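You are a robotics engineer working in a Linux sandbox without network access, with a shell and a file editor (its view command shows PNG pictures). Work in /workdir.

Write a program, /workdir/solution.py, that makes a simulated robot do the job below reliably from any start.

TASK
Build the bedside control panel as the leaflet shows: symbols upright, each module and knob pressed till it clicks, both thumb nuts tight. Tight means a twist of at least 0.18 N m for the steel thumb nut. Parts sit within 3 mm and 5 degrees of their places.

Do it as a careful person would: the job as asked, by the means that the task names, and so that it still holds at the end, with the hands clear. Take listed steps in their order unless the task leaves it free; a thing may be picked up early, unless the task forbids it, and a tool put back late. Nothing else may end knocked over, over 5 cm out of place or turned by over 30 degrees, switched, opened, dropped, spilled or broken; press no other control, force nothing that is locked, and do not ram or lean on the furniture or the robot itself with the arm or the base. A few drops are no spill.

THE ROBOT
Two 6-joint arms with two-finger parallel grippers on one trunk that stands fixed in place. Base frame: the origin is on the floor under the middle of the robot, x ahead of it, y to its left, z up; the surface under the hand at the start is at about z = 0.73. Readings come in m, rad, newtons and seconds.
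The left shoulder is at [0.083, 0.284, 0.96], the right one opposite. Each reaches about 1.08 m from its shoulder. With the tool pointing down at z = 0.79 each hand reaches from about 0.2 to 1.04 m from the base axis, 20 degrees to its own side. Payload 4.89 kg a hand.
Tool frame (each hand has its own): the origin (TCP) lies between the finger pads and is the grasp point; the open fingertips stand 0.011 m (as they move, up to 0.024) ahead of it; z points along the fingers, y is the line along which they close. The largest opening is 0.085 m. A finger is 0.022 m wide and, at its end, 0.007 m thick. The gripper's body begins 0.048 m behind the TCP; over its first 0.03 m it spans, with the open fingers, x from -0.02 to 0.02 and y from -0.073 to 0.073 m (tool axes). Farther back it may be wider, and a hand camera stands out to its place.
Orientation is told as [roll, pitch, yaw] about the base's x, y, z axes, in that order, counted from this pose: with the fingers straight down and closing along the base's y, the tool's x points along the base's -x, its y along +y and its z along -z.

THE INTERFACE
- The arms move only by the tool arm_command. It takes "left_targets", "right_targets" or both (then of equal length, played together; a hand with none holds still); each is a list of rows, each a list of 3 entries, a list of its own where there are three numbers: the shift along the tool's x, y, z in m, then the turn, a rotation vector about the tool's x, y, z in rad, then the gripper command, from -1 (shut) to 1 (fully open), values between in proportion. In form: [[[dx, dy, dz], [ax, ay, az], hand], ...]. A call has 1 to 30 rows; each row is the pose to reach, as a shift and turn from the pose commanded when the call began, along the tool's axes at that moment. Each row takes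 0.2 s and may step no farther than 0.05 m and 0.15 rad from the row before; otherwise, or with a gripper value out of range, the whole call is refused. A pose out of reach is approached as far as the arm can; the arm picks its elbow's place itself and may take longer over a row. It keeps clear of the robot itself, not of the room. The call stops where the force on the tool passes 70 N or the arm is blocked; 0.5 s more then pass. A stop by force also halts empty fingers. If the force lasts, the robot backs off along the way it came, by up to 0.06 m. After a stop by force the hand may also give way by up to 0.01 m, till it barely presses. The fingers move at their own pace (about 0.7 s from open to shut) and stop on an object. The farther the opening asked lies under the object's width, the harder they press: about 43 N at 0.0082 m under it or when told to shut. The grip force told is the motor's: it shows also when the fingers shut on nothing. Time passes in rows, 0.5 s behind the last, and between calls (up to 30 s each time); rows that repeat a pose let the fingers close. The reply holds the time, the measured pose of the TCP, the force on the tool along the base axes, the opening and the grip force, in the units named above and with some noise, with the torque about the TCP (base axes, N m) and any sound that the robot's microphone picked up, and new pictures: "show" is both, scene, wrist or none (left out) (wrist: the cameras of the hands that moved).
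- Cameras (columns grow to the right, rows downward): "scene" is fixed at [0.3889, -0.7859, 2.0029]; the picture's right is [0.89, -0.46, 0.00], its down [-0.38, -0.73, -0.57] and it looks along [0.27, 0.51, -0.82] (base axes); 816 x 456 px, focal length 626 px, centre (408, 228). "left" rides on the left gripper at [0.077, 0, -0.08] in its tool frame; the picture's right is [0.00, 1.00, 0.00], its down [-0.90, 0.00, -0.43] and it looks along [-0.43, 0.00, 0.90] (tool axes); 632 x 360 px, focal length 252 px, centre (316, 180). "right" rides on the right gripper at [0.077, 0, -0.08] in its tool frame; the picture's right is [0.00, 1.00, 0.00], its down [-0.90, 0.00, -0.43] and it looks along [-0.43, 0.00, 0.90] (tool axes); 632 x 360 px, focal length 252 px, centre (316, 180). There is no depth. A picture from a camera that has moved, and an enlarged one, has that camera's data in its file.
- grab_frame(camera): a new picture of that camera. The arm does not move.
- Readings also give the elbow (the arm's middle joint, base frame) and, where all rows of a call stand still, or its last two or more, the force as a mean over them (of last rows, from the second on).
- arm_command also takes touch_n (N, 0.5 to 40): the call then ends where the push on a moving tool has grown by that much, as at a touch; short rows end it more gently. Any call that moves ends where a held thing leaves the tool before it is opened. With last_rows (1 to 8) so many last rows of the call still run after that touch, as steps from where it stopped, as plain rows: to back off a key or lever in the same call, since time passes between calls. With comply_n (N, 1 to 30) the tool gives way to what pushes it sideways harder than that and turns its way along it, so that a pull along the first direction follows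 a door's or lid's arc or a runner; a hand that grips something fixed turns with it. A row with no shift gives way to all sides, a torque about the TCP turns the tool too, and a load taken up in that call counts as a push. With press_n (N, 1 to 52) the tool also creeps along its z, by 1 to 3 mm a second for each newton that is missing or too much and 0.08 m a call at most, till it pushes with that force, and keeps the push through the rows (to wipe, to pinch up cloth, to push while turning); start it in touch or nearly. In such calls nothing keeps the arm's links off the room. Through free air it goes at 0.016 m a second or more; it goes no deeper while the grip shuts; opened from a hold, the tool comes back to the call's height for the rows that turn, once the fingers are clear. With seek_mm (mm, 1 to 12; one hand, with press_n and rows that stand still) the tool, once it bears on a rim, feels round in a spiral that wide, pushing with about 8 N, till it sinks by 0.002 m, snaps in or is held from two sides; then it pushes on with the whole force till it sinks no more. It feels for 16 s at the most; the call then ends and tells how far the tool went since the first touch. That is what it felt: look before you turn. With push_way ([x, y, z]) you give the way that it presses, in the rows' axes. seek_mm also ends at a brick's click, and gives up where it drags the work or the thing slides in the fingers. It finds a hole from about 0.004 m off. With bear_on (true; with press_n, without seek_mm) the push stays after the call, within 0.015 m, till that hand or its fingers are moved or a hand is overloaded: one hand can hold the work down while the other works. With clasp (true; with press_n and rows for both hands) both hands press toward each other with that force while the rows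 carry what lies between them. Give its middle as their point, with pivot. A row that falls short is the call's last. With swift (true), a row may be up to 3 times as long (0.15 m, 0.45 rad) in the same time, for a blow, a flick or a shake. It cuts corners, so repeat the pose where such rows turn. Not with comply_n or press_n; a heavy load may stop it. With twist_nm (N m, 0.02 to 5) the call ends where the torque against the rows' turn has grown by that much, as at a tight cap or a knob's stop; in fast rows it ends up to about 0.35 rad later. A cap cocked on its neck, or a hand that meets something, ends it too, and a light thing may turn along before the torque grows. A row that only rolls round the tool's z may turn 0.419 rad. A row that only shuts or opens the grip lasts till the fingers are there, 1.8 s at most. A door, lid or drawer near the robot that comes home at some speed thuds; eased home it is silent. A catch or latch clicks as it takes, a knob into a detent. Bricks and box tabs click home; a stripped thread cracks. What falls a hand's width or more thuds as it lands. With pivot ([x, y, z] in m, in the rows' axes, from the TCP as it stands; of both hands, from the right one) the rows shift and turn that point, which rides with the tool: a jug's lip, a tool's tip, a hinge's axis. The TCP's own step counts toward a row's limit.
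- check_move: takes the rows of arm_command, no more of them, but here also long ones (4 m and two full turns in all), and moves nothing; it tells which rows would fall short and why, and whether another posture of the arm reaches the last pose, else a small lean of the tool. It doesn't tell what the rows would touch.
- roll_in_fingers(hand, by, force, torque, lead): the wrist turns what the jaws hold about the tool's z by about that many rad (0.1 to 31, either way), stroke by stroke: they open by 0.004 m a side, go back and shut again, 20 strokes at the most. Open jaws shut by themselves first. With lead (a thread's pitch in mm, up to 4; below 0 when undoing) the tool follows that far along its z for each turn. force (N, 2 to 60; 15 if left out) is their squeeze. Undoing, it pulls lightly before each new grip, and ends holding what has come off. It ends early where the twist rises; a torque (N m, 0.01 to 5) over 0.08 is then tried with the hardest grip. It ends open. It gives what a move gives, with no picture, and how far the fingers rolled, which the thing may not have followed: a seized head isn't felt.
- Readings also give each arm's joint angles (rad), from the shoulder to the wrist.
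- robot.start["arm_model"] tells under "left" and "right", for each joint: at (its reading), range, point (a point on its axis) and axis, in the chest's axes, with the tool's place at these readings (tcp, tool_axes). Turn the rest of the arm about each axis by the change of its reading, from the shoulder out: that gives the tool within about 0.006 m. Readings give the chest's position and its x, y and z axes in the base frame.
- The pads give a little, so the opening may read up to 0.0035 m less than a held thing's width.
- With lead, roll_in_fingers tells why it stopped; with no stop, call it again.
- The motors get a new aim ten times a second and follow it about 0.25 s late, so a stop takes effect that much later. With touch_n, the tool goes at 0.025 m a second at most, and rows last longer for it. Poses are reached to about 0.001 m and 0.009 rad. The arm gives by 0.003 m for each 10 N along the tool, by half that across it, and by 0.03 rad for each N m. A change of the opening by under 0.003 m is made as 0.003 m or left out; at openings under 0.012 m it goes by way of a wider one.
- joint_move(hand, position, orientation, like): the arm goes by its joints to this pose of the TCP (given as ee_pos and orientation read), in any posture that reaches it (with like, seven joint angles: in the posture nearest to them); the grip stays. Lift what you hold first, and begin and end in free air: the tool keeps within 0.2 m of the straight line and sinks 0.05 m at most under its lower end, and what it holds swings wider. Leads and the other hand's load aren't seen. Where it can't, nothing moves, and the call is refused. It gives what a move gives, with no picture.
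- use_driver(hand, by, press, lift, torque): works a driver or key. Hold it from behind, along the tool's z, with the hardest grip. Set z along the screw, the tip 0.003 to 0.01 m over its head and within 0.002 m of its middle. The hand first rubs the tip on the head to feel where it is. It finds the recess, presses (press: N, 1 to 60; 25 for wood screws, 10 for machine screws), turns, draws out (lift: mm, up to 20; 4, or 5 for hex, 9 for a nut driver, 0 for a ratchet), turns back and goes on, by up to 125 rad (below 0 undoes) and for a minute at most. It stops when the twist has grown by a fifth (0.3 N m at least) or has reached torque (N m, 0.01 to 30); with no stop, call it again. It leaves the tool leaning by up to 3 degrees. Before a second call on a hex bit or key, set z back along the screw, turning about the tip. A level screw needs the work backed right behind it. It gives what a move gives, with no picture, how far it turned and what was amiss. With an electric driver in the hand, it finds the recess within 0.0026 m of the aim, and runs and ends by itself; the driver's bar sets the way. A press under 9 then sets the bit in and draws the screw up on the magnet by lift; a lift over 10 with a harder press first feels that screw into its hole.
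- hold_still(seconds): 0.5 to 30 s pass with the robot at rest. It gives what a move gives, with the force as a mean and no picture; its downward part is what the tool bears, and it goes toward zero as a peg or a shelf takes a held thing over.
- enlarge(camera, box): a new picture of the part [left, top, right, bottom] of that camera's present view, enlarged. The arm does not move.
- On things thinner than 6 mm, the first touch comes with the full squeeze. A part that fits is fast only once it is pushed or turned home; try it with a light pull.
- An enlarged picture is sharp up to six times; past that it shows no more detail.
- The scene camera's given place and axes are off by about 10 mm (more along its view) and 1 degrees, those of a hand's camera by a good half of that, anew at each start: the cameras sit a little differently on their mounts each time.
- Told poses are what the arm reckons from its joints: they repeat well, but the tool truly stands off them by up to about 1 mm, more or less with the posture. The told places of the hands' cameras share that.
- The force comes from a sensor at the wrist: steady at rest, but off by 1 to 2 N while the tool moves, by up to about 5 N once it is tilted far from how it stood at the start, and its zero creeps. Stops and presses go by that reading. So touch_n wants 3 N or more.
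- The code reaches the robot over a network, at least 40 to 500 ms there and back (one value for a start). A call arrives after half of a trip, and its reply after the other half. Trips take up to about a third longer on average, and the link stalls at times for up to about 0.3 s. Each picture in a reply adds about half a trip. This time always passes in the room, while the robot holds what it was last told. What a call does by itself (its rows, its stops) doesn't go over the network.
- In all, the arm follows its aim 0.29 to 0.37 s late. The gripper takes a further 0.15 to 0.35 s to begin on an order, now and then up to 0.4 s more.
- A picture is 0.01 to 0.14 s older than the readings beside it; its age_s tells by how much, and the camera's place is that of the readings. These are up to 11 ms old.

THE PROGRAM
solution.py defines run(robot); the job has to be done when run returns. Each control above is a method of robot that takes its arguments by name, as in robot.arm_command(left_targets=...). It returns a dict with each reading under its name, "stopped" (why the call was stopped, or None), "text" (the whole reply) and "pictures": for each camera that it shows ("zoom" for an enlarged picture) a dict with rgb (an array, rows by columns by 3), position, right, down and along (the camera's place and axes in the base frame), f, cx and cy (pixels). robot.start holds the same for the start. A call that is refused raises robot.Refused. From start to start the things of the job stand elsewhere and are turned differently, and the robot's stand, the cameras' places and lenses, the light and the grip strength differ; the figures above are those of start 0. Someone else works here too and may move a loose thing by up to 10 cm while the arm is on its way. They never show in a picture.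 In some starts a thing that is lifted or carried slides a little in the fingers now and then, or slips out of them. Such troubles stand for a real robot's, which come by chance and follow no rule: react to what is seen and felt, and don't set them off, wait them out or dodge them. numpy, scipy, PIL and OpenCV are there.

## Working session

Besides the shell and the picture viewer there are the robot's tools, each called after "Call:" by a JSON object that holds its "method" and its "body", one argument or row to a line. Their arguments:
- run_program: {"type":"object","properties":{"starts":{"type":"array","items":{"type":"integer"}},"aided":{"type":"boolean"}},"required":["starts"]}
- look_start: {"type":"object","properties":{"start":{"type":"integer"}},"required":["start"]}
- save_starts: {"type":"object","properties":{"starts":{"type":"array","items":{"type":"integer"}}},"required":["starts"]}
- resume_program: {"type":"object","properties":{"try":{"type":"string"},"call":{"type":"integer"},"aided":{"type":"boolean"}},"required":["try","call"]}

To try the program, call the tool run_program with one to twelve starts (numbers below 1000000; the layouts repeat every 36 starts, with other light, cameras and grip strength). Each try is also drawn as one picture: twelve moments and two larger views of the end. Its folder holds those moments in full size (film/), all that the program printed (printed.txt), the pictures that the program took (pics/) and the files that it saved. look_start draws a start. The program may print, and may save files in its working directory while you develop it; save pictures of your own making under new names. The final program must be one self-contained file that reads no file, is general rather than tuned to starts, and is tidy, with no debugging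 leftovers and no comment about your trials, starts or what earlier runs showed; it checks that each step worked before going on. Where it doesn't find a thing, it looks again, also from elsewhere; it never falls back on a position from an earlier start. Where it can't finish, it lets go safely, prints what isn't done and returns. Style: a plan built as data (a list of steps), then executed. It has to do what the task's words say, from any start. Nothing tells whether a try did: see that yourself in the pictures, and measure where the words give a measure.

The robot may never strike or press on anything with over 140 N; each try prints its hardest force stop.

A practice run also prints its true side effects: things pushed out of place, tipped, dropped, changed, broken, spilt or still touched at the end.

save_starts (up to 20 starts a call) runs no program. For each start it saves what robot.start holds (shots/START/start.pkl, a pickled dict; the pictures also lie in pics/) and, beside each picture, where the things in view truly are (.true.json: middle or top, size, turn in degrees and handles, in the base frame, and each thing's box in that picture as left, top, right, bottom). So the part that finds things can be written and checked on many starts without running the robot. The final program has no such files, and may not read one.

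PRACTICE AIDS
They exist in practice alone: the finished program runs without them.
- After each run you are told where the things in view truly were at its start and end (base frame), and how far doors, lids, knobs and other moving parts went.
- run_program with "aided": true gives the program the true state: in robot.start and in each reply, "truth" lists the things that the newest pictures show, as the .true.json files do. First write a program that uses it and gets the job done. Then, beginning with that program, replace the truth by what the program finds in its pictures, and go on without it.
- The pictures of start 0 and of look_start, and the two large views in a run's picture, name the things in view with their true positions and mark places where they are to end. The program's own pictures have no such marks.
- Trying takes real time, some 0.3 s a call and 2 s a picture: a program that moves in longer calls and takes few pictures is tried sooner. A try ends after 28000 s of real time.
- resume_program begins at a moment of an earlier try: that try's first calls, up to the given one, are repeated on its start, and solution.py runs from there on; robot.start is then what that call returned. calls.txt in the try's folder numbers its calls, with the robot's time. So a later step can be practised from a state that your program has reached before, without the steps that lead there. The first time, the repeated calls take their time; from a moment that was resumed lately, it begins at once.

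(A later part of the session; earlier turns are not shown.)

```bash
cd /workdir; ls; wc -l src/main.py; cat mk.sh; ls dev
```

```text
__pycache__
dev
mk.sh
pics
runs
sheet.py
shots
solution.py
src
start0
tab.py
v
2005 src/main.py
cd /workdir; (cat src/main.py; echo; echo "INJECT = ${1:-0}"; cat dev/hooks.py; [ -n "$2" ] && cat $2) > solution.py; python -c "import ast;ast.parse(open('solution.py').read());print('ok')"
au.py
br.py
cache_017_start0.pkl
cache_017_start22.pkl
cache_021_start1.pkl
cache_021_start16.pkl
cache_021_start2.pkl
cache_021_start22.pkl
cache_021_start26.pkl
cache_021_start32.pkl
cache_021_start35.pkl
cache_022_start111.pkl
cache_022_start112.pkl
cache_022_start113.pkl
cache_022_start114.pkl
cache_022_start115.pkl
cache_022_start116.pkl
cache_022_start117.pkl
cache_022_start118.pkl
cache_023_start119.pkl
cache_023_start120.pkl
cache_023_start121.pkl
cache_023_start122.pkl
cache_023_start123.pkl
cache_023_start125.pkl
cache_024_start119.pkl
cache_024_start122.pkl
cache_032_start119.pkl
cache_032_start121.pkl
cache_032_start122.pkl
cache_032_start125.pkl
cache_033_start158.pkl
cache_033_start162.pkl
cache_033_start163.pkl
cache_033_start164.pkl
cache_033_start165.pkl
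cache_033_start167.pkl
cache_033_start168.pkl
cache_033_start169.pkl
cache_033_start171.pkl
cache_033_start172.pkl
cache_034_start180.pkl
cache_034_start181.pkl
cache_034_start182.pkl
cache_034_start185.pkl
cache_034_start196.pkl
cache_034_start200.pkl
cache_034_start201.pkl
cache_034_start202.pkl
cache_034_start205.pkl
cache_034_start206.pkl
cal.pkl
det.pkl
drop.py
ed.py
faces.py
fit0.py
fit1.py
fm.py
geo.py
geo2.py
hooks.py
ih.pkl
kin.py
l1.py
late.py
lg.py
lib0.py
ll.sh
load.py
m22left.npy
m22right.npy
main_v1.py
main_v2.py
main_v3.py
main_v4.py
main_v5.py
main_v6.py
mc.py
mc1.txt
mc2.txt
mont.py
orth.py
platedrop.py
reach.py
reads_034_start180.pkl
reads_034_start181.pkl
reads_034_start182.pkl
reads_034_start185.pkl
reads_034_start196.pkl
reads_034_start200.pkl
reads_034_start201.pkl
reads_034_start202.pkl
reads_034_start205.pkl
reads_034_start206.pkl
reads_036_start209.pkl
reads_036_start210.pkl
reads_036_start211.pkl
reads_036_start212.pkl
reads_036_start213.pkl
reads_036_start214.pkl
reads_036_start215.pkl
reads_036_start221.pkl
reads_036_start224.pkl
reads_036_start225.pkl
rooms.py
shots
sl.py
sl2.py
sol_keep.py
stock_017_start0.pkl
stock_021_start1.pkl
stock_021_start16.pkl
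stock_021_start2.pkl
stock_021_start22.pkl
stock_021_start32.pkl
stock_021_start35.pkl
stock_022_start111.pkl
stock_022_start112.pkl
stock_022_start113.pkl
stock_022_start114.pkl
stock_022_start115.pkl
stock_022_start116.pkl
stock_022_start117.pkl
stock_022_start118.pkl
stock_023_start119.pkl
stock_023_start120.pkl
stock_023_start121.pkl
stock_023_start122.pkl
stock_023_start123.pkl
stock_023_start125.pkl
stock_033_start158.pkl
stock_033_start162.pkl
stock_033_start163.pkl
stock_033_start164.pkl
stock_033_start165.pkl
stock_033_start167.pkl
stock_033_start168.pkl
stock_033_start169.pkl
stock_033_start171.pkl
stock_033_start172.pkl
stock_034_start180.pkl
stock_034_start181.pkl
stock_034_start182.pkl
stock_034_start185.pkl
stock_034_start196.pkl
stock_034_start200.pkl
stock_034_start201.pkl
stock_034_start202.pkl
stock_034_start205.pkl
stock_034_start206.pkl
sv.py
sv_old.txt
t1.py
t10.py
t11.py
t12.py
t13.py
t14.py
t15.py
t16.py
t17.py
t18.py
t19.py
t2.py
t20.py
t21.py
t22.py
t23.py
t24.py
t25.py
t26.py
t27.py
t28.py
t29.py
t3.py
t30.py
t31.py
t32.py
t33.py
t34.py
t35.py
t36.py
t37.py
t38.py
t39.py
t4.py
t40.py
t41.py
t42.py
t5.py
t6.py
t7.py
t8.py
t9.py
wall.py
x1.py
x2.py
```

```bash
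cd /workdir; sed -n 1,520p src/main.py
```

```text
"""Builds the bedside control panel as its leaflet shows.

The hand cameras survey the table and are calibrated on the panel base. Every thing is found by
fitting its known edges to the pictures, and is measured again just before it is gripped and once
more in the hand. Lengths are in metres unless a comment says mm; poses are 4 x 4 matrices.
"""
import contextlib
import functools
import itertools
import math
from collections import namedtuple

import cv2
import numpy as np
from scipy.optimize import linear_sum_assignment

MM = 1e-3
DEG = math.pi / 180
X, Y, Z = np.eye(3)
HANDS = ('left', 'right')
TABLE_HEIGHT = 0.73  # about; measured on the base
TABLE_HALF = np.array([0.4, 0.575, 0])
TIGHT = 0.18  # N m, for a thumb nut


# ---------------------------------------------------------------- poses

def turn(vector):
    return cv2.Rodrigues(np.asarray(vector, float))[0]


def turn_vector(R):
    return cv2.Rodrigues(np.ascontiguousarray(R[:3, :3]))[0].ravel()


def pose(R=np.eye(3), at=(0, 0, 0)):
    T = np.eye(4)
    T[:3, :3], T[:3, 3] = R, at
    return T


def inverse(T):
    return pose(T[:3, :3].T, -T[:3, :3].T @ T[:3, 3])


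def carry(T, points):
    return np.asarray(points) @ T[:3, :3].T + T[:3, 3]


def shifted(T, by):
    return pose(T[:3, :3], T[:3, 3] + by)


def nudged(T, step, axes=np.eye(3)):
    """T after a shift (step[:3]) and a turn about its own origin (step[3:]), both told in `axes`."""
    return pose(turn(axes @ step[3:]) @ T[:3, :3], T[:3, 3] + axes @ step[:3])


def levelled(T, z):
    return pose(turn(math.atan2(T[1, 0], T[0, 0]) * Z), [*T[:2, 3], z])


def gap(A, B):
    """Distance and angle between two poses."""
    return np.linalg.norm(A[:3, 3] - B[:3, 3]), np.linalg.norm(turn_vector(A[:3, :3].T @ B[:3, :3]))


def unit(v):
    return v / np.maximum(np.linalg.norm(v, axis=-1, keepdims=True), 1e-12)


def apart(points, poses, distance):
    """Which points lie at least this far from all the poses, seen from above."""
    return np.all([np.linalg.norm(points[..., :2] - T[:2, 3], axis=-1) > distance for T in poses], 0)


def extents(x, y, z):
    """Tolerances along and about three axes, given in mm and degrees."""
    return np.array([x[0] * MM, y[0] * MM, z[0] * MM, x[1] * DEG, y[1] * DEG, z[1] * DEG])


# ---------------------------------------------------------------- shapes

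# A prism along z, in mm. Forms: box, disc, pit (only its rim shows), hole (goes right through),
# outline (edges without bulk) and bulk (bulk without edges).
Prism = namedtuple('Prism', 'form x y width length bottom top radius', defaults=(0,))
CORNERS = np.array(list(itertools.product((-1, 1), repeat=3)))


class Shape:
    """A thing's edges as points, each with the normals of its two faces, and its bulk as boxes."""

    def __init__(self, prisms, pitch=4):
        self.prisms, self.pitch = prisms, pitch
        edges, boxes = [], []
        for p in prisms:
            owner = -1
            if p.form in ('box', 'disc', 'bulk'):
                owner = len(boxes)
                boxes.append([[p.x, p.y, (p.bottom + p.top) / 2], [p.width / 2, p.length / 2, (p.top - p.bottom) / 2]])
            if p.form != 'bulk':
                edges += [(*edge, owner) for edge in self._edges(p)]
        points, self.face_a, self.face_b, radius, self.smooth, self.owner = map(np.array, zip(*edges))
        self.radius = radius[:, None] * MM
        self.core = points * MM - self.radius * (self.face_a + self.face_b)
        self.tangent = unit(np.cross(self.face_a, self.face_b))
        self.boxes = np.array(boxes).reshape(-1, 2, 3) * MM

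    def _edges(self, p):
        middle, half = np.array([p.x, p.y, 0]), np.array([p.width, p.length, 0]) / 2
        sides = [X, Y, -X, -Y]
        if p.form == 'disc':
            angles = np.linspace(0, 2 * math.pi, max(8, round(math.pi * p.width / self.pitch)), endpoint=False)
            rim = [(middle + n * p.width / 2, n) for n in (turn(a * Z) @ X for a in angles)]
        else:
            rim = []
            for n, t in zip(sides, np.roll(sides, 1, 0)):
                count = max(2, round(2 * abs(t @ half) / self.pitch))
                rim += [(middle + (n + t * s) * half, n) for s in np.linspace(-1, 1, count + 2)[1:-1]]
        hollow = p.form in ('pit', 'hole')
        for point, n in rim:
            yield point + p.top * Z, -n if hollow else n, Z, p.radius, False
            if p.form != 'pit' and p.top > p.bottom:
                yield point + p.bottom * Z, -n if hollow else n, -Z, p.radius, False
        if not hollow:
            is_disc = p.form == 'disc'
            for a, b in zip(sides, np.roll(sides, 1, 0)):
                for z in np.linspace(p.bottom, p.top, round((p.top - p.bottom) / self.pitch) + 2)[1:-1]:
                    yield middle + (a + b) * half + z * Z, a, b, p.width / 2 if is_disc else p.radius, is_disc

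    def edges_from(self, eye):
        """Points, tangents and weights of the edges that show from `eye`; outlines count double."""
        a = (self.face_a * (eye - self.core)).sum(1, keepdims=True)
        b = (self.face_b * (eye - self.core)).sum(1, keepdims=True)
        outline = (a > 0) != (b > 0)
        crease = (a > 0) & (b > 0) & ~self.smooth[:, None]
        out = np.where(outline, abs(b) * self.face_a + abs(a) * self.face_b, self.face_a + self.face_b)
        points = self.core + self.radius * unit(out)
        keep = np.flatnonzero(outline | crease)
        behind = pierced(points[keep], eye, self.boxes) & (self.owner[keep, None] != np.arange(len(self.boxes)))
        keep = keep[~behind.any(1)]
        return points[keep], self.tangent[keep], np.where(outline[keep, 0], 1.0, 0.5)

    def corners(self):
        """The eight corners of each box."""
        return self.boxes[:, :1] + CORNERS * self.boxes[:, 1:]

    def joined(self, other, at):
        x, y, z = np.asarray(at) / MM
        moved = [p._replace(x=p.x + x, y=p.y + y, bottom=p.bottom + z, top=p.top + z) for p in other.prisms]
        return Shape(self.prisms + moved, self.pitch)


def pierced(points, eye, boxes):
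    """Which of the boxes (middle, half size) stand between each point and the eye."""
    ray = (eye - points)[:, None]
    ray = np.where(abs(ray) < 1e-9, 1e-9, ray)
    middle, half = (boxes[:, 0] - points[:, None]) / ray, boxes[:, 1] / abs(ray)
    return np.maximum((middle - half).max(2), 0) + 1e-3 < np.minimum((middle + half).min(2), 1)


def skin(boxes, spacing):
    """Points all over the boxes' faces."""
    points = []
    for middle, half in boxes:
        lattice = np.array(list(itertools.product(*(np.linspace(-1, 1, int(2 * h / spacing) + 2) for h in half))))
        points.append(middle + half * lattice[abs(lattice).max(1) == 1])
    return np.vstack(points)


# ---------------------------------------------------------------- the kit

def module_shape(body, cap, shaft=False):
    prisms = [Prism('box', 0, 0, body, 42, -14, 0, 0.5), Prism('box', 0, 0, cap, 44, 0, 14, 1)]
    return Shape(prisms + [Prism('disc', 0, 0, 5, 5, 14, 23)] * shaft)


FRAME_TOP = 26
STUDS = (-120, 120)
WIDE_SEATS = [((i - 1.5) * 51, 34) for i in range(4)]
SWITCH_SEATS = [((i - 3.5) * 25.5, -34) for i in range(8)]

# Loose parts have their origin in their middle; base, plate and leaflet on their underside.
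SWITCH = module_shape(20, 22)
WIDE = module_shape(44, 48)
DIAL = module_shape(44, 48, shaft=True)
KNOB = Shape([Prism('disc', 0, 0, 25.5, 25.5, -8, 8, 1)], 3)
NUT = Shape([Prism('disc', 0, 0, 25.5, 25.5, -3.6, 7, 0.5), Prism('disc', 0, 0, 13, 13, -7, -3.6)], 3)
BASE = Shape([Prism('box', 0, 0, 270, 150, 3, FRAME_TOP)]
             + [Prism('outline', 0, 0, 211, 123, FRAME_TOP, FRAME_TOP)]
             + [Prism('pit', x, y, 45.2, 43.2, 12, FRAME_TOP) for x, y in WIDE_SEATS]
             + [Prism('pit', x, y, 21.2, 43.2, 12, FRAME_TOP) for x, y in SWITCH_SEATS]
             + [Prism('disc', x, 0, 6, 6, FRAME_TOP, 45) for x in STUDS], 8)
PLATE = Shape([Prism('outline', 0, 0, 270, 150, 0, 8), Prism('box', 0, 0, 124, 13, 8, 26, 1)]
              + [Prism('hole', 0, y, 205.4, 47.5, 0, 8) for y in (-34, 34)]
              + [Prism('bulk', 0, y, 269, w, 0.3, 7.7) for y, w in ((-66.4, 16.2), (0, 19.5), (66.4, 16.2))]
              + [Prism('bulk', x, 0, 31.3, 149, 0.3, 7.7) for x in (-118.85, 118.85)], 8)
TABLE = Shape([Prism('outline', 0, 0, *2 * TABLE_HALF[:2] / MM, 0, 0)], 15)
LEAFLET = Shape([Prism('outline', 0, 0, 200, 420, 0, 0)]
                + [Prism('bulk', 2 + 3.3 * k, 0, 206 - 6.6 * k, 430, 13 * k - 3, 13 * k + 10) for k in range(21)], 10)
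SHEET = Shape([Prism('outline', 0, 0, 297, 420, 0, 0)], 8)
SHEET_ON_LEAFLET = pose(turn(-61 * DEG * Y), (-0.028, 0, 0.130))


class Sort:
    """What like parts share (mm): half size, the fingertips' height on the part when it is fitted,
    how far above its seat it can first meet a rim, and the edges that give away a round part's underside."""

    def __init__(self, shape, half, tips, rim, underside=None):
        self.shape, self.half, self.tips, self.rim = shape, np.array(half) * MM, tips * MM, rim * MM
        self.underside = underside and Shape([underside], 1.5)
        self.round, self.module = half[0] == half[1], half[2] == 14
        self.skin = skin(shape.boxes, 12 * MM)

    def top(self, T):
        """Points round the upper half of a part."""
        points = carry(T, self.shape.core if self.round else CORNERS * self.half)
        return points[points[:, 2] > T[2, 3]]

    def rested(self, T, floor):
        return pose(T[:3, :3], [*T[:2, 3], floor - (self.shape.corners() @ T[2, :3]).min()])


SWITCHES, WIDES, DIALS = Sort(SWITCH, (11, 22, 14), 3, 14), Sort(WIDE, (24, 22, 14), 3, 14), Sort(DIAL, (24, 22, 14), 3, 14)
KNOBS = Sort(KNOB, (12.75, 12.75, 8), -4, 8, Prism('pit', 0, 0, 5.5, 5.5, 0, 8))
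NUTS = Sort(NUT, (12.75, 12.75, 7), -4.8, 11, Prism('pit', 0, 0, 13, 13, 0, 7))
PLATES = Sort(PLATE, (135, 6.5, 0), 15.5, 19)


class Kind:
    """A part by name: its colour as a share of the table's, and what is printed on its face.

    A stroke is (points in mm, width, ink), the symbol's top toward +y. Width 0 fills the polygon, and
    a word as width is written into the box between the points. Ink is 1 for light, -1 for dark.
    """
    DOTS_PER_MM = 8

    def __init__(self, name, sort, colour, strokes=(), turns=(0,), shiny=False):
        self.name, self.sort, self.colour, self.turns, self.shiny = name, sort, np.log(colour), turns, shiny
        self.ink = None
        if strokes:
            self.ink = np.zeros((48 * self.DOTS_PER_MM,) * 2, np.float32)
            for points, width, ink in strokes:
                self._draw(np.rint(self._dots(np.array(points, float))).astype(np.int32), width, ink)
            self.ink = cv2.GaussianBlur(self.ink, (0, 0), 0.7 * self.DOTS_PER_MM)

    def _dots(self, mm):
        return (mm * [1, -1] + 24) * self.DOTS_PER_MM

    def _draw(self, dots, width, ink):
        if isinstance(width, str):
            word = cv2.putText(np.zeros((60, 240), np.uint8), width, (8, 48), cv2.FONT_HERSHEY_SIMPLEX, 1.5, 1, 6)
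            x, y, w, h = cv2.boundingRect(word)
            (left, top), (right, bottom) = dots.min(0), dots.max(0)
            self.ink[top:bottom, left:right] = ink * cv2.resize(word[y:y + h, x:x + w].astype(float), (right - left, bottom - top))
        elif width:
            cv2.polylines(self.ink, [np.vstack([dots[:1], dots])], False, ink, round(width * self.DOTS_PER_MM))
        else:
            cv2.fillPoly(self.ink, [dots], ink)

    def ink_at(self, points):
        columns, rows = self._dots(points[:, :2] / MM).astype(int).T
        return self.ink[rows, columns]


def dial_dots(sizes, ink):
    return [([17.6 * (turn((210 - 30 * i) * DEG * Z) @ X)[:2]], size, ink) for i, size in enumerate(sizes)]


def rectangle(x, y, width, height, ink):
    return [(x + a * width / 2, y + b * height / 2) for a, b in ((-1, -1), (1, -1), (1, 1), (-1, 1))], 0, ink


BLACK = np.log([0.35, 0.35, 0.36])
READING = Kind('reading lamp switch', SWITCHES, (1.43, 1.40, 1.40), [
    ([(-2.8, 14.5), (2.8, 14.5), (5.7, 7.7), (-5.7, 7.7)], 0, -1), ([(0, 8), (0, 3)], 1.6, -1),
    rectangle(0, 2, 7.2, 1.5, -1), ([(-7.5, -12), (7.5, -8)], 'READ', -1)])
CEILING = Kind('ceiling light switch', SWITCHES, (0.87, 0.89, 0.93), [
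    rectangle(0, 13.2, 13, 1.6, 1), ([(-4.2, 12), (4.2, 12), (2.8, 8), (-2.8, 8)], 0, 1),
    *[([(3 * k, 6.2), (5 * k, 2)], 1.3, 1) for k in (-1, 0, 1)], ([(-7.5, -12), (7.5, -8)], 'ROOM', 1)])
MASTER = Kind('master switch', SWITCHES, (0.40, 0.40, 0.43), [
    ([(0, 7.3)], 12.4, 1), ([(0, 7.3)], 9.6, 0), ([(0, 10), (0, 14)], 5, 0), ([(0, 7.5), (0, 14.5)], 1.5, 1),
    ([(-7.5, -13), (7.5, -7.5)], 'ALL', 1)])
NIGHT = Kind('night light switch', SWITCHES, (0.42, 0.55, 0.84), [
    ([(0, 8)], 13, 1), ([(3.5, 10.5)], 11, 0), ([(-7.5, -12), (7.5, -8)], 'NIGHT', 1)])
PRIVACY = Kind('privacy switch', SWITCHES, (0.99, 0.38, 0.38), [
    ([(0, 8)], 13.3, 1), ([(0, 8)], 10.3, 0), rectangle(0, 8, 8, 2.4, 1), ([(-7.5, -12), (7.5, -8)], 'QUIET', 1)])
MAID = Kind('maid call switch', SWITCHES, (0.41, 0.71, 0.52), [
    ([(-5.5, 6.5), (-1.3, 2.7), (6.3, 13)], 2, 1), ([(-7.5, -13), (7.5, -7.5)], 'TIDY', 1)])
THERMOSTAT = Kind('thermostat module', DIALS, (1.31, 1.22, 1.07), [
    *dial_dots([2.9] * 9, -1), ([(-8, -19), (8, -15)], 'TEMP', -1)])
FAN = Kind('fan speed module', DIALS, (0.89, 0.90, 0.95), [
    *dial_dots(np.linspace(1.5, 4.2, 9), 1), ([(-6.5, -19.5), (6.5, -15)], 'FAN', 1)])
SOCKET = Kind('socket module', WIDES, (1.38, 1.35, 1.35), [
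    *[([(x, 0)], 5.3, -1) for x in (-9.5, 9.5)], *[rectangle(0, y, 4, 4, -0.4) for y in (-17, 17)]], turns=(0, 180))
CHARGER = Kind('charger module', WIDES, (0.35, 0.36, 0.38), [
    *[rectangle(0, y, *size) for y in (10.5, -1.5) for size in ((14.5, 6.5, 0.6), (12.5, 4.5, 0), (11, 2, 1))],
    ([(-6.5, -16.5), (6.5, -10)], '5 V', 1)])
GOLD_KNOB = Kind('thermostat knob', KNOBS, (1.15, 0.96, 0.51), turns=range(0, 360, 30), shiny=True)
BLACK_KNOB = Kind('fan speed knob', KNOBS, (0.34, 0.34, 0.35), turns=range(0, 360, 30))
THUMB_NUT = Kind('steel thumb nut', NUTS, (1.06, 1.06, 1.09), [([(0, 0)], 6.5, -1)], turns=range(0, 360, 30), shiny=True)
FACE_PLATE = Kind('face plate', PLATES, (1.3, 1.1, 0.5), turns=(0, 180))
STRAY = Kind('stray part', Sort(Shape([Prism('box', 0, 0, 50, 50, -25, 25)]), (25, 25, 25), 0, 0), (1, 1, 1))
SMALL_KINDS = (READING, CEILING, MASTER, NIGHT, PRIVACY, MAID, THERMOSTAT, FAN, SOCKET, CHARGER,
               GOLD_KNOB, BLACK_KNOB, THUMB_NUT)


# ---------------------------------------------------------------- the robot's body

DOWN = np.diag([-1.0, 1.0, -1.0])
UPPER_ARM, FOREARM, WRIST_OFFSET, WRIST_LINK, TOOL_LENGTH = 0.425, 0.392, 0.1333, 0.1, 0.242
MAX_OPENING = 0.085
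CAMERA_AT, CAMERA_LOOKS, CAMERA_TILT = np.array([0.077, 0, -0.08]), np.array([-0.4305, 0, 0.9025]), 25.5


def fingertip(opening):
    """How far the fingertips stand ahead of the TCP."""
    return math.sqrt(0.05715 ** 2 - (opening / 2 - 0.0049) ** 2) - 0.0325


def finger_boxes(opening):
    """The fingers in the tool frame, as (middle, half size)."""
    tip = fingertip(opening) / MM
    return np.array([[[0, side * (opening / 2 / MM + thick / 2), tip - (near + far) / 2], [wide, thick / 2, (far - near) / 2]]
                     for side in (-1, 1)
                     for wide, thick, near, far in ((11, 7.5, 0, 38), (11, 14, 7, 45), (14, 24, 33, 50), (20, 34, 42, 72))]) * MM


@functools.lru_cache(maxsize=None)
def hand_points(opening_mm):
    body = np.array([[[0, 0, -74], [22, 46, 26]], [[0, 0, -150], [39, 39, 50]],
                     [[-43, 0, -100], [15, 20, 22]], [[65, 0, -98], [36, 16, 20]]]) * MM
    fingers = finger_boxes(opening_mm * MM)
    return np.vstack([skin(fingers[[0, 1, 4, 5]], 6 * MM), skin(fingers[[2, 3, 6, 7]], 9 * MM), skin(body, 12 * MM)])


def lean_and_yaw(R):
    """A tool orientation as a lean (a level rotation vector) after a yaw."""
    axis = np.cross(-Z, R[:, 2])
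    lean = unit(axis) * math.atan2(np.linalg.norm(axis), -R[2, 2])
    level = turn(-lean) @ R @ DOWN
    return lean, math.atan2(level[1, 0], level[0, 0])


def glide(start, goal, long_way):
    """Close-set tool poses from start to goal; seen from above, the wrist goes straight."""
    (lean0, yaw0), (lean1, yaw1) = lean_and_yaw(start[:3, :3]), lean_and_yaw(goal[:3, :3])
    spin = math.remainder(yaw1 - yaw0, 2 * math.pi)
    spin -= math.copysign(2 * math.pi, spin) * long_way
    count = int(max(gap(start, goal)[0] / 0.012, (abs(spin) + np.linalg.norm(lean1 - lean0)) / 0.033)) + 2
    poses = []
    for f in np.linspace(0, 1, count)[1:]:
        R = turn(lean0 + f * (lean1 - lean0)) @ turn((yaw0 + f * spin) * Z) @ DOWN
        between = start + f * (goal - start)
        poses.append(pose(R, between[:3, 3] + TOOL_LENGTH * (R[:, 2] - between[:3, 2]) * [1, 1, 0]))
    return poses


# ---------------------------------------------------------------- pictures

class View:
    """A picture from a hand camera. `mount` is that camera's shared correction to its told pose;
    `screens` are the posed boxes that ride in front of it."""

    def __init__(self, picture, mount, screens):
        self.pixels = cv2.GaussianBlur(picture['rgb'].astype(np.float32), (0, 0), 0.7)
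        axes = np.column_stack([picture['right'], picture['down'], picture['along']])
        self.told = pose(turn(turn_vector(axes)), picture['position'])
        self.focal, self.centre = picture['f'], np.array([picture['cx'], picture['cy']]) - 0.5
        self.size = np.array(self.pixels.shape[1::-1])
        self.mount = mount
        self.screens = screens

    def camera(self, mount=None):
        return nudged(self.told, self.mount if mount is None else mount, self.told[:3, :3])

    def project(self, points, mount=None):
        local = carry(inverse(self.camera(mount)), points)
        return self.centre + self.focal * local[..., :2] / np.maximum(local[..., 2:], 1e-3)

    def sees(self, points, screens=()):
        """Which points are in the picture and behind neither the fingers nor other boxes."""
        at, eye = self.project(points), self.camera()[:3, 3]
        seen = ((at > 3) & (at < self.size - 4)).all(1)
        for T, boxes in [*self.screens, *screens]:
            seen[seen] = ~pierced(carry(inverse(T), points[seen]), carry(inverse(T), eye), boxes).any(1)
        return seen

    def sample(self, at):
        at = at.astype(np.float32)
        return cv2.remap(self.pixels, at[..., 0], at[..., 1], cv2.INTER_LINEAR, borderMode=cv2.BORDER_REPLICATE)

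    def laid_flat(self, corner, cell, size):
        """The picture as it falls on level cells from this corner on; rows run along x, columns along y."""
        camera = self.camera()
        lens = np.array([[self.focal, 0, self.centre[0]], [0, self.focal, self.centre[1]], [0, 0, 1]])
        plane = np.column_stack([Y * cell, X * cell, corner - camera[:3, 3]])
        return cv2.warpPerspective(self.pixels, lens @ camera[:3, :3].T @ plane, size,
                                   flags=cv2.INTER_LINEAR | cv2.WARP_INVERSE_MAP, borderMode=cv2.BORDER_REPLICATE)


class Edges:
    """A shape's edge points in one view, and the picture's contrast across each of them."""
    FAINT = 4.0

    def __init__(self, view, shape, T, screens=()):
        points, tangents, weights = shape.edges_from(carry(inverse(T), view.camera()[:3, 3]))
        seen = view.sees(carry(T, points), screens)
        self.view, self.T, self.points, self.weights = view, T, points[seen], weights[seen]
        self.at = view.project(carry(T, self.points))
        self.normals = unit(view.project(carry(T, self.points + 1e-4 * tangents[seen])) - self.at) @ [[0, 1], [-1, 0]]

    def offsets(self, T, mount=None):
        """How far the edges move across themselves, in pixels, with the shape at T."""
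        return ((self.view.project(carry(T, self.points), mount) - self.at) * self.normals).sum(1)

    def rates(self, axes):
        return np.column_stack([self.offsets(nudged(self.T, step, axes)) for step in np.eye(6) * 1e-5]) / 1e-5

    def contrast(self, reach):
        """Contrast at half-pixel steps from -reach to reach (a whole number of pixels)."""
        steps = np.arange(-2 * reach - 1, 2 * reach + 2) / 2
        line = self.view.sample(self.at[:, None] + steps[:, None] * self.normals[:, None])
        line = np.sqrt(line + 8) * 24  # the dark is less grainy, so small steps count for more there
        return np.sqrt(((line[:, 2:] - line[:, :-2]) ** 2).mean(2))

    def nearest(self, reach):
        """Offset of the clearest edge near each point, and how clear it is, from 0 to 1."""
        contrast = self.contrast(reach)
        before, here, after = contrast[:, :-2], contrast[:, 1:-1], contrast[:, 2:]
        steps = np.arange(1 - 2 * reach, 2 * reach) / 2
        peaks = np.where((here > before) & (here >= after), here, 0)
        best = (np.sqrt(peaks) * np.exp(-(steps / reach) ** 2)).argmax(1)
        before, here, after, peak = (a[np.arange(len(best)), best] for a in (before, here, after, peaks))
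        fine = (before - after) / np.minimum(before - 2 * here + after, -1e-6) / 4
        return steps[best] + np.clip(fine, -0.25, 0.25), peak ** 2 / (peak ** 2 + self.FAINT ** 2)


def edges_in(views, shape, T, screens):
    return [e for e in (Edges(view, shape, T, screens) for view in views) if len(e.points) >= 8]


def search(shape, T, views, span, axes=np.eye(3), screens=()):
    """Tries ever finer grids of poses within `span` (three or four of its six entries) for the best edge match."""
    free = np.flatnonzero(span)
    grid = np.array(list(itertools.product(np.linspace(-1, 1, 9), repeat=len(free))))
    for scale in (1, 0.35, 0.12):
        steps, score = grid * span[free] * scale, -0.03 * (grid ** 2).sum(1)
        found = edges_in(views, shape, T, screens)
        for e in found:
            rates = e.rates(axes)[:, free]
            moves = rates @ steps.T
            reach = int(abs(moves).max()) + 2
            contrast = e.contrast(reach)
            match = contrast / (contrast + 2 * Edges.FAINT)
            cell = max(1, int(np.median(abs(rates) @ span[free]) * scale / 3))
            match = cv2.blur(cv2.dilate(match, np.ones((1, cell | 1))), (cell | 1, 1))
            hits = np.take_along_axis(match, np.rint(2 * (moves + reach)).astype(int), 1)
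            score += e.weights @ hits / sum(f.weights.sum() for f in found)
        step = np.zeros(6)
        step[free] = steps[score.argmax()]
        T = nudged(T, step, axes)
    return T


def robust_step(rates, offsets, weights, moved, spread):
    """The step that best removes the offsets, outliers aside, while keeping moved + step near zero."""
    step = np.zeros(len(moved))
    for _ in range(3):
        trust = 2 * weights / (1 + ((offsets - rates @ step) / spread) ** 2)
        step = np.linalg.solve(rates.T * trust @ rates + np.eye(len(moved)), rates.T @ (trust * offsets) - moved)
    return step


def settle(shape, T, views, give, axes=np.eye(3), screens=()):
    """Fits the pose to the nearest edges, held to T by `give`. Returns it and its support, from 0 to 1."""
    start, moved, support = T, np.zeros(6), 0.0
    for reach in (3, 2, 2):
        found = edges_in(views, shape, T, screens)
        if not found:
            return start, 0.0
        offsets, clear = np.hstack([e.nearest(reach) for e in found])
        weights = np.concatenate([e.weights for e in found])
        support = np.average(clear * (abs(offsets) < 1.2), weights=weights)
        moved += robust_step(np.vstack([e.rates(axes) for e in found]) * give, offsets, weights * clear, moved, reach / 3)
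        T = nudged(start, moved * give, axes)
    return T, support


def align(shape, T, views, span, slack=0.0, axes=np.eye(3), screens=()):
    return settle(shape, search(shape, T, views, span, axes, screens), views, span + slack, axes, screens)


def pin_down(shape, T, view):
    """Fits a big shape in a single view, whose camera may sit well off its told place."""
    ray = unit(T[:3, 3] - view.told[:3, 3])
    fits = [align(shape, shifted(T, ray * depth * MM), [view], extents((20, 0), (20, 0), (0, 4)), extents((0, 1), (0, 1), (5, 0)))
            for depth in range(-40, 41, 4)]
    return max(fits, key=lambda fit: fit[1])


def calibrate(shape, T, close, far):
    """Fits the views' shared camera mount together with the shape's pose; returns that pose and its support."""
    pinned = [(view, own) for view in close for own, support in [pin_down(shape, T, view)] if support > 0.7]
    if len(pinned) < 3:
        return T, 0.0
    mount = close[0].mount
    give = np.r_[extents((50, 0.02), (50, 0.02), (5, 10)), extents((3, 0.4), (3, 0.4), (8, 0.4))]
    found = [Edges(view, shape, own) for view, own in pinned]
    for spread, reach, views in ((20, 2, []), (6, 2, []), (2, 2, []), (1, 2, []), (0.7, 2, close), (1.5, 4, close + far),
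                                 (1, 3, close + far), (0.7, 2, close + far), (0.5, 2, close + far)):
        found = edges_in(views, shape, T, ()) or found
        offsets, clear = np.hstack([e.nearest(reach) for e in found])

        def model(x):
            return np.concatenate([e.offsets(nudged(T, x[:6]), mount + x[6:]) for e in found])

        now = model(np.zeros(12))
        rates = np.column_stack([model(x) - now for x in np.diag(give) / 1000]) * 1000
        step = give * robust_step(rates, offsets - now, clear, np.r_[np.zeros(6), mount] / give, spread)
```

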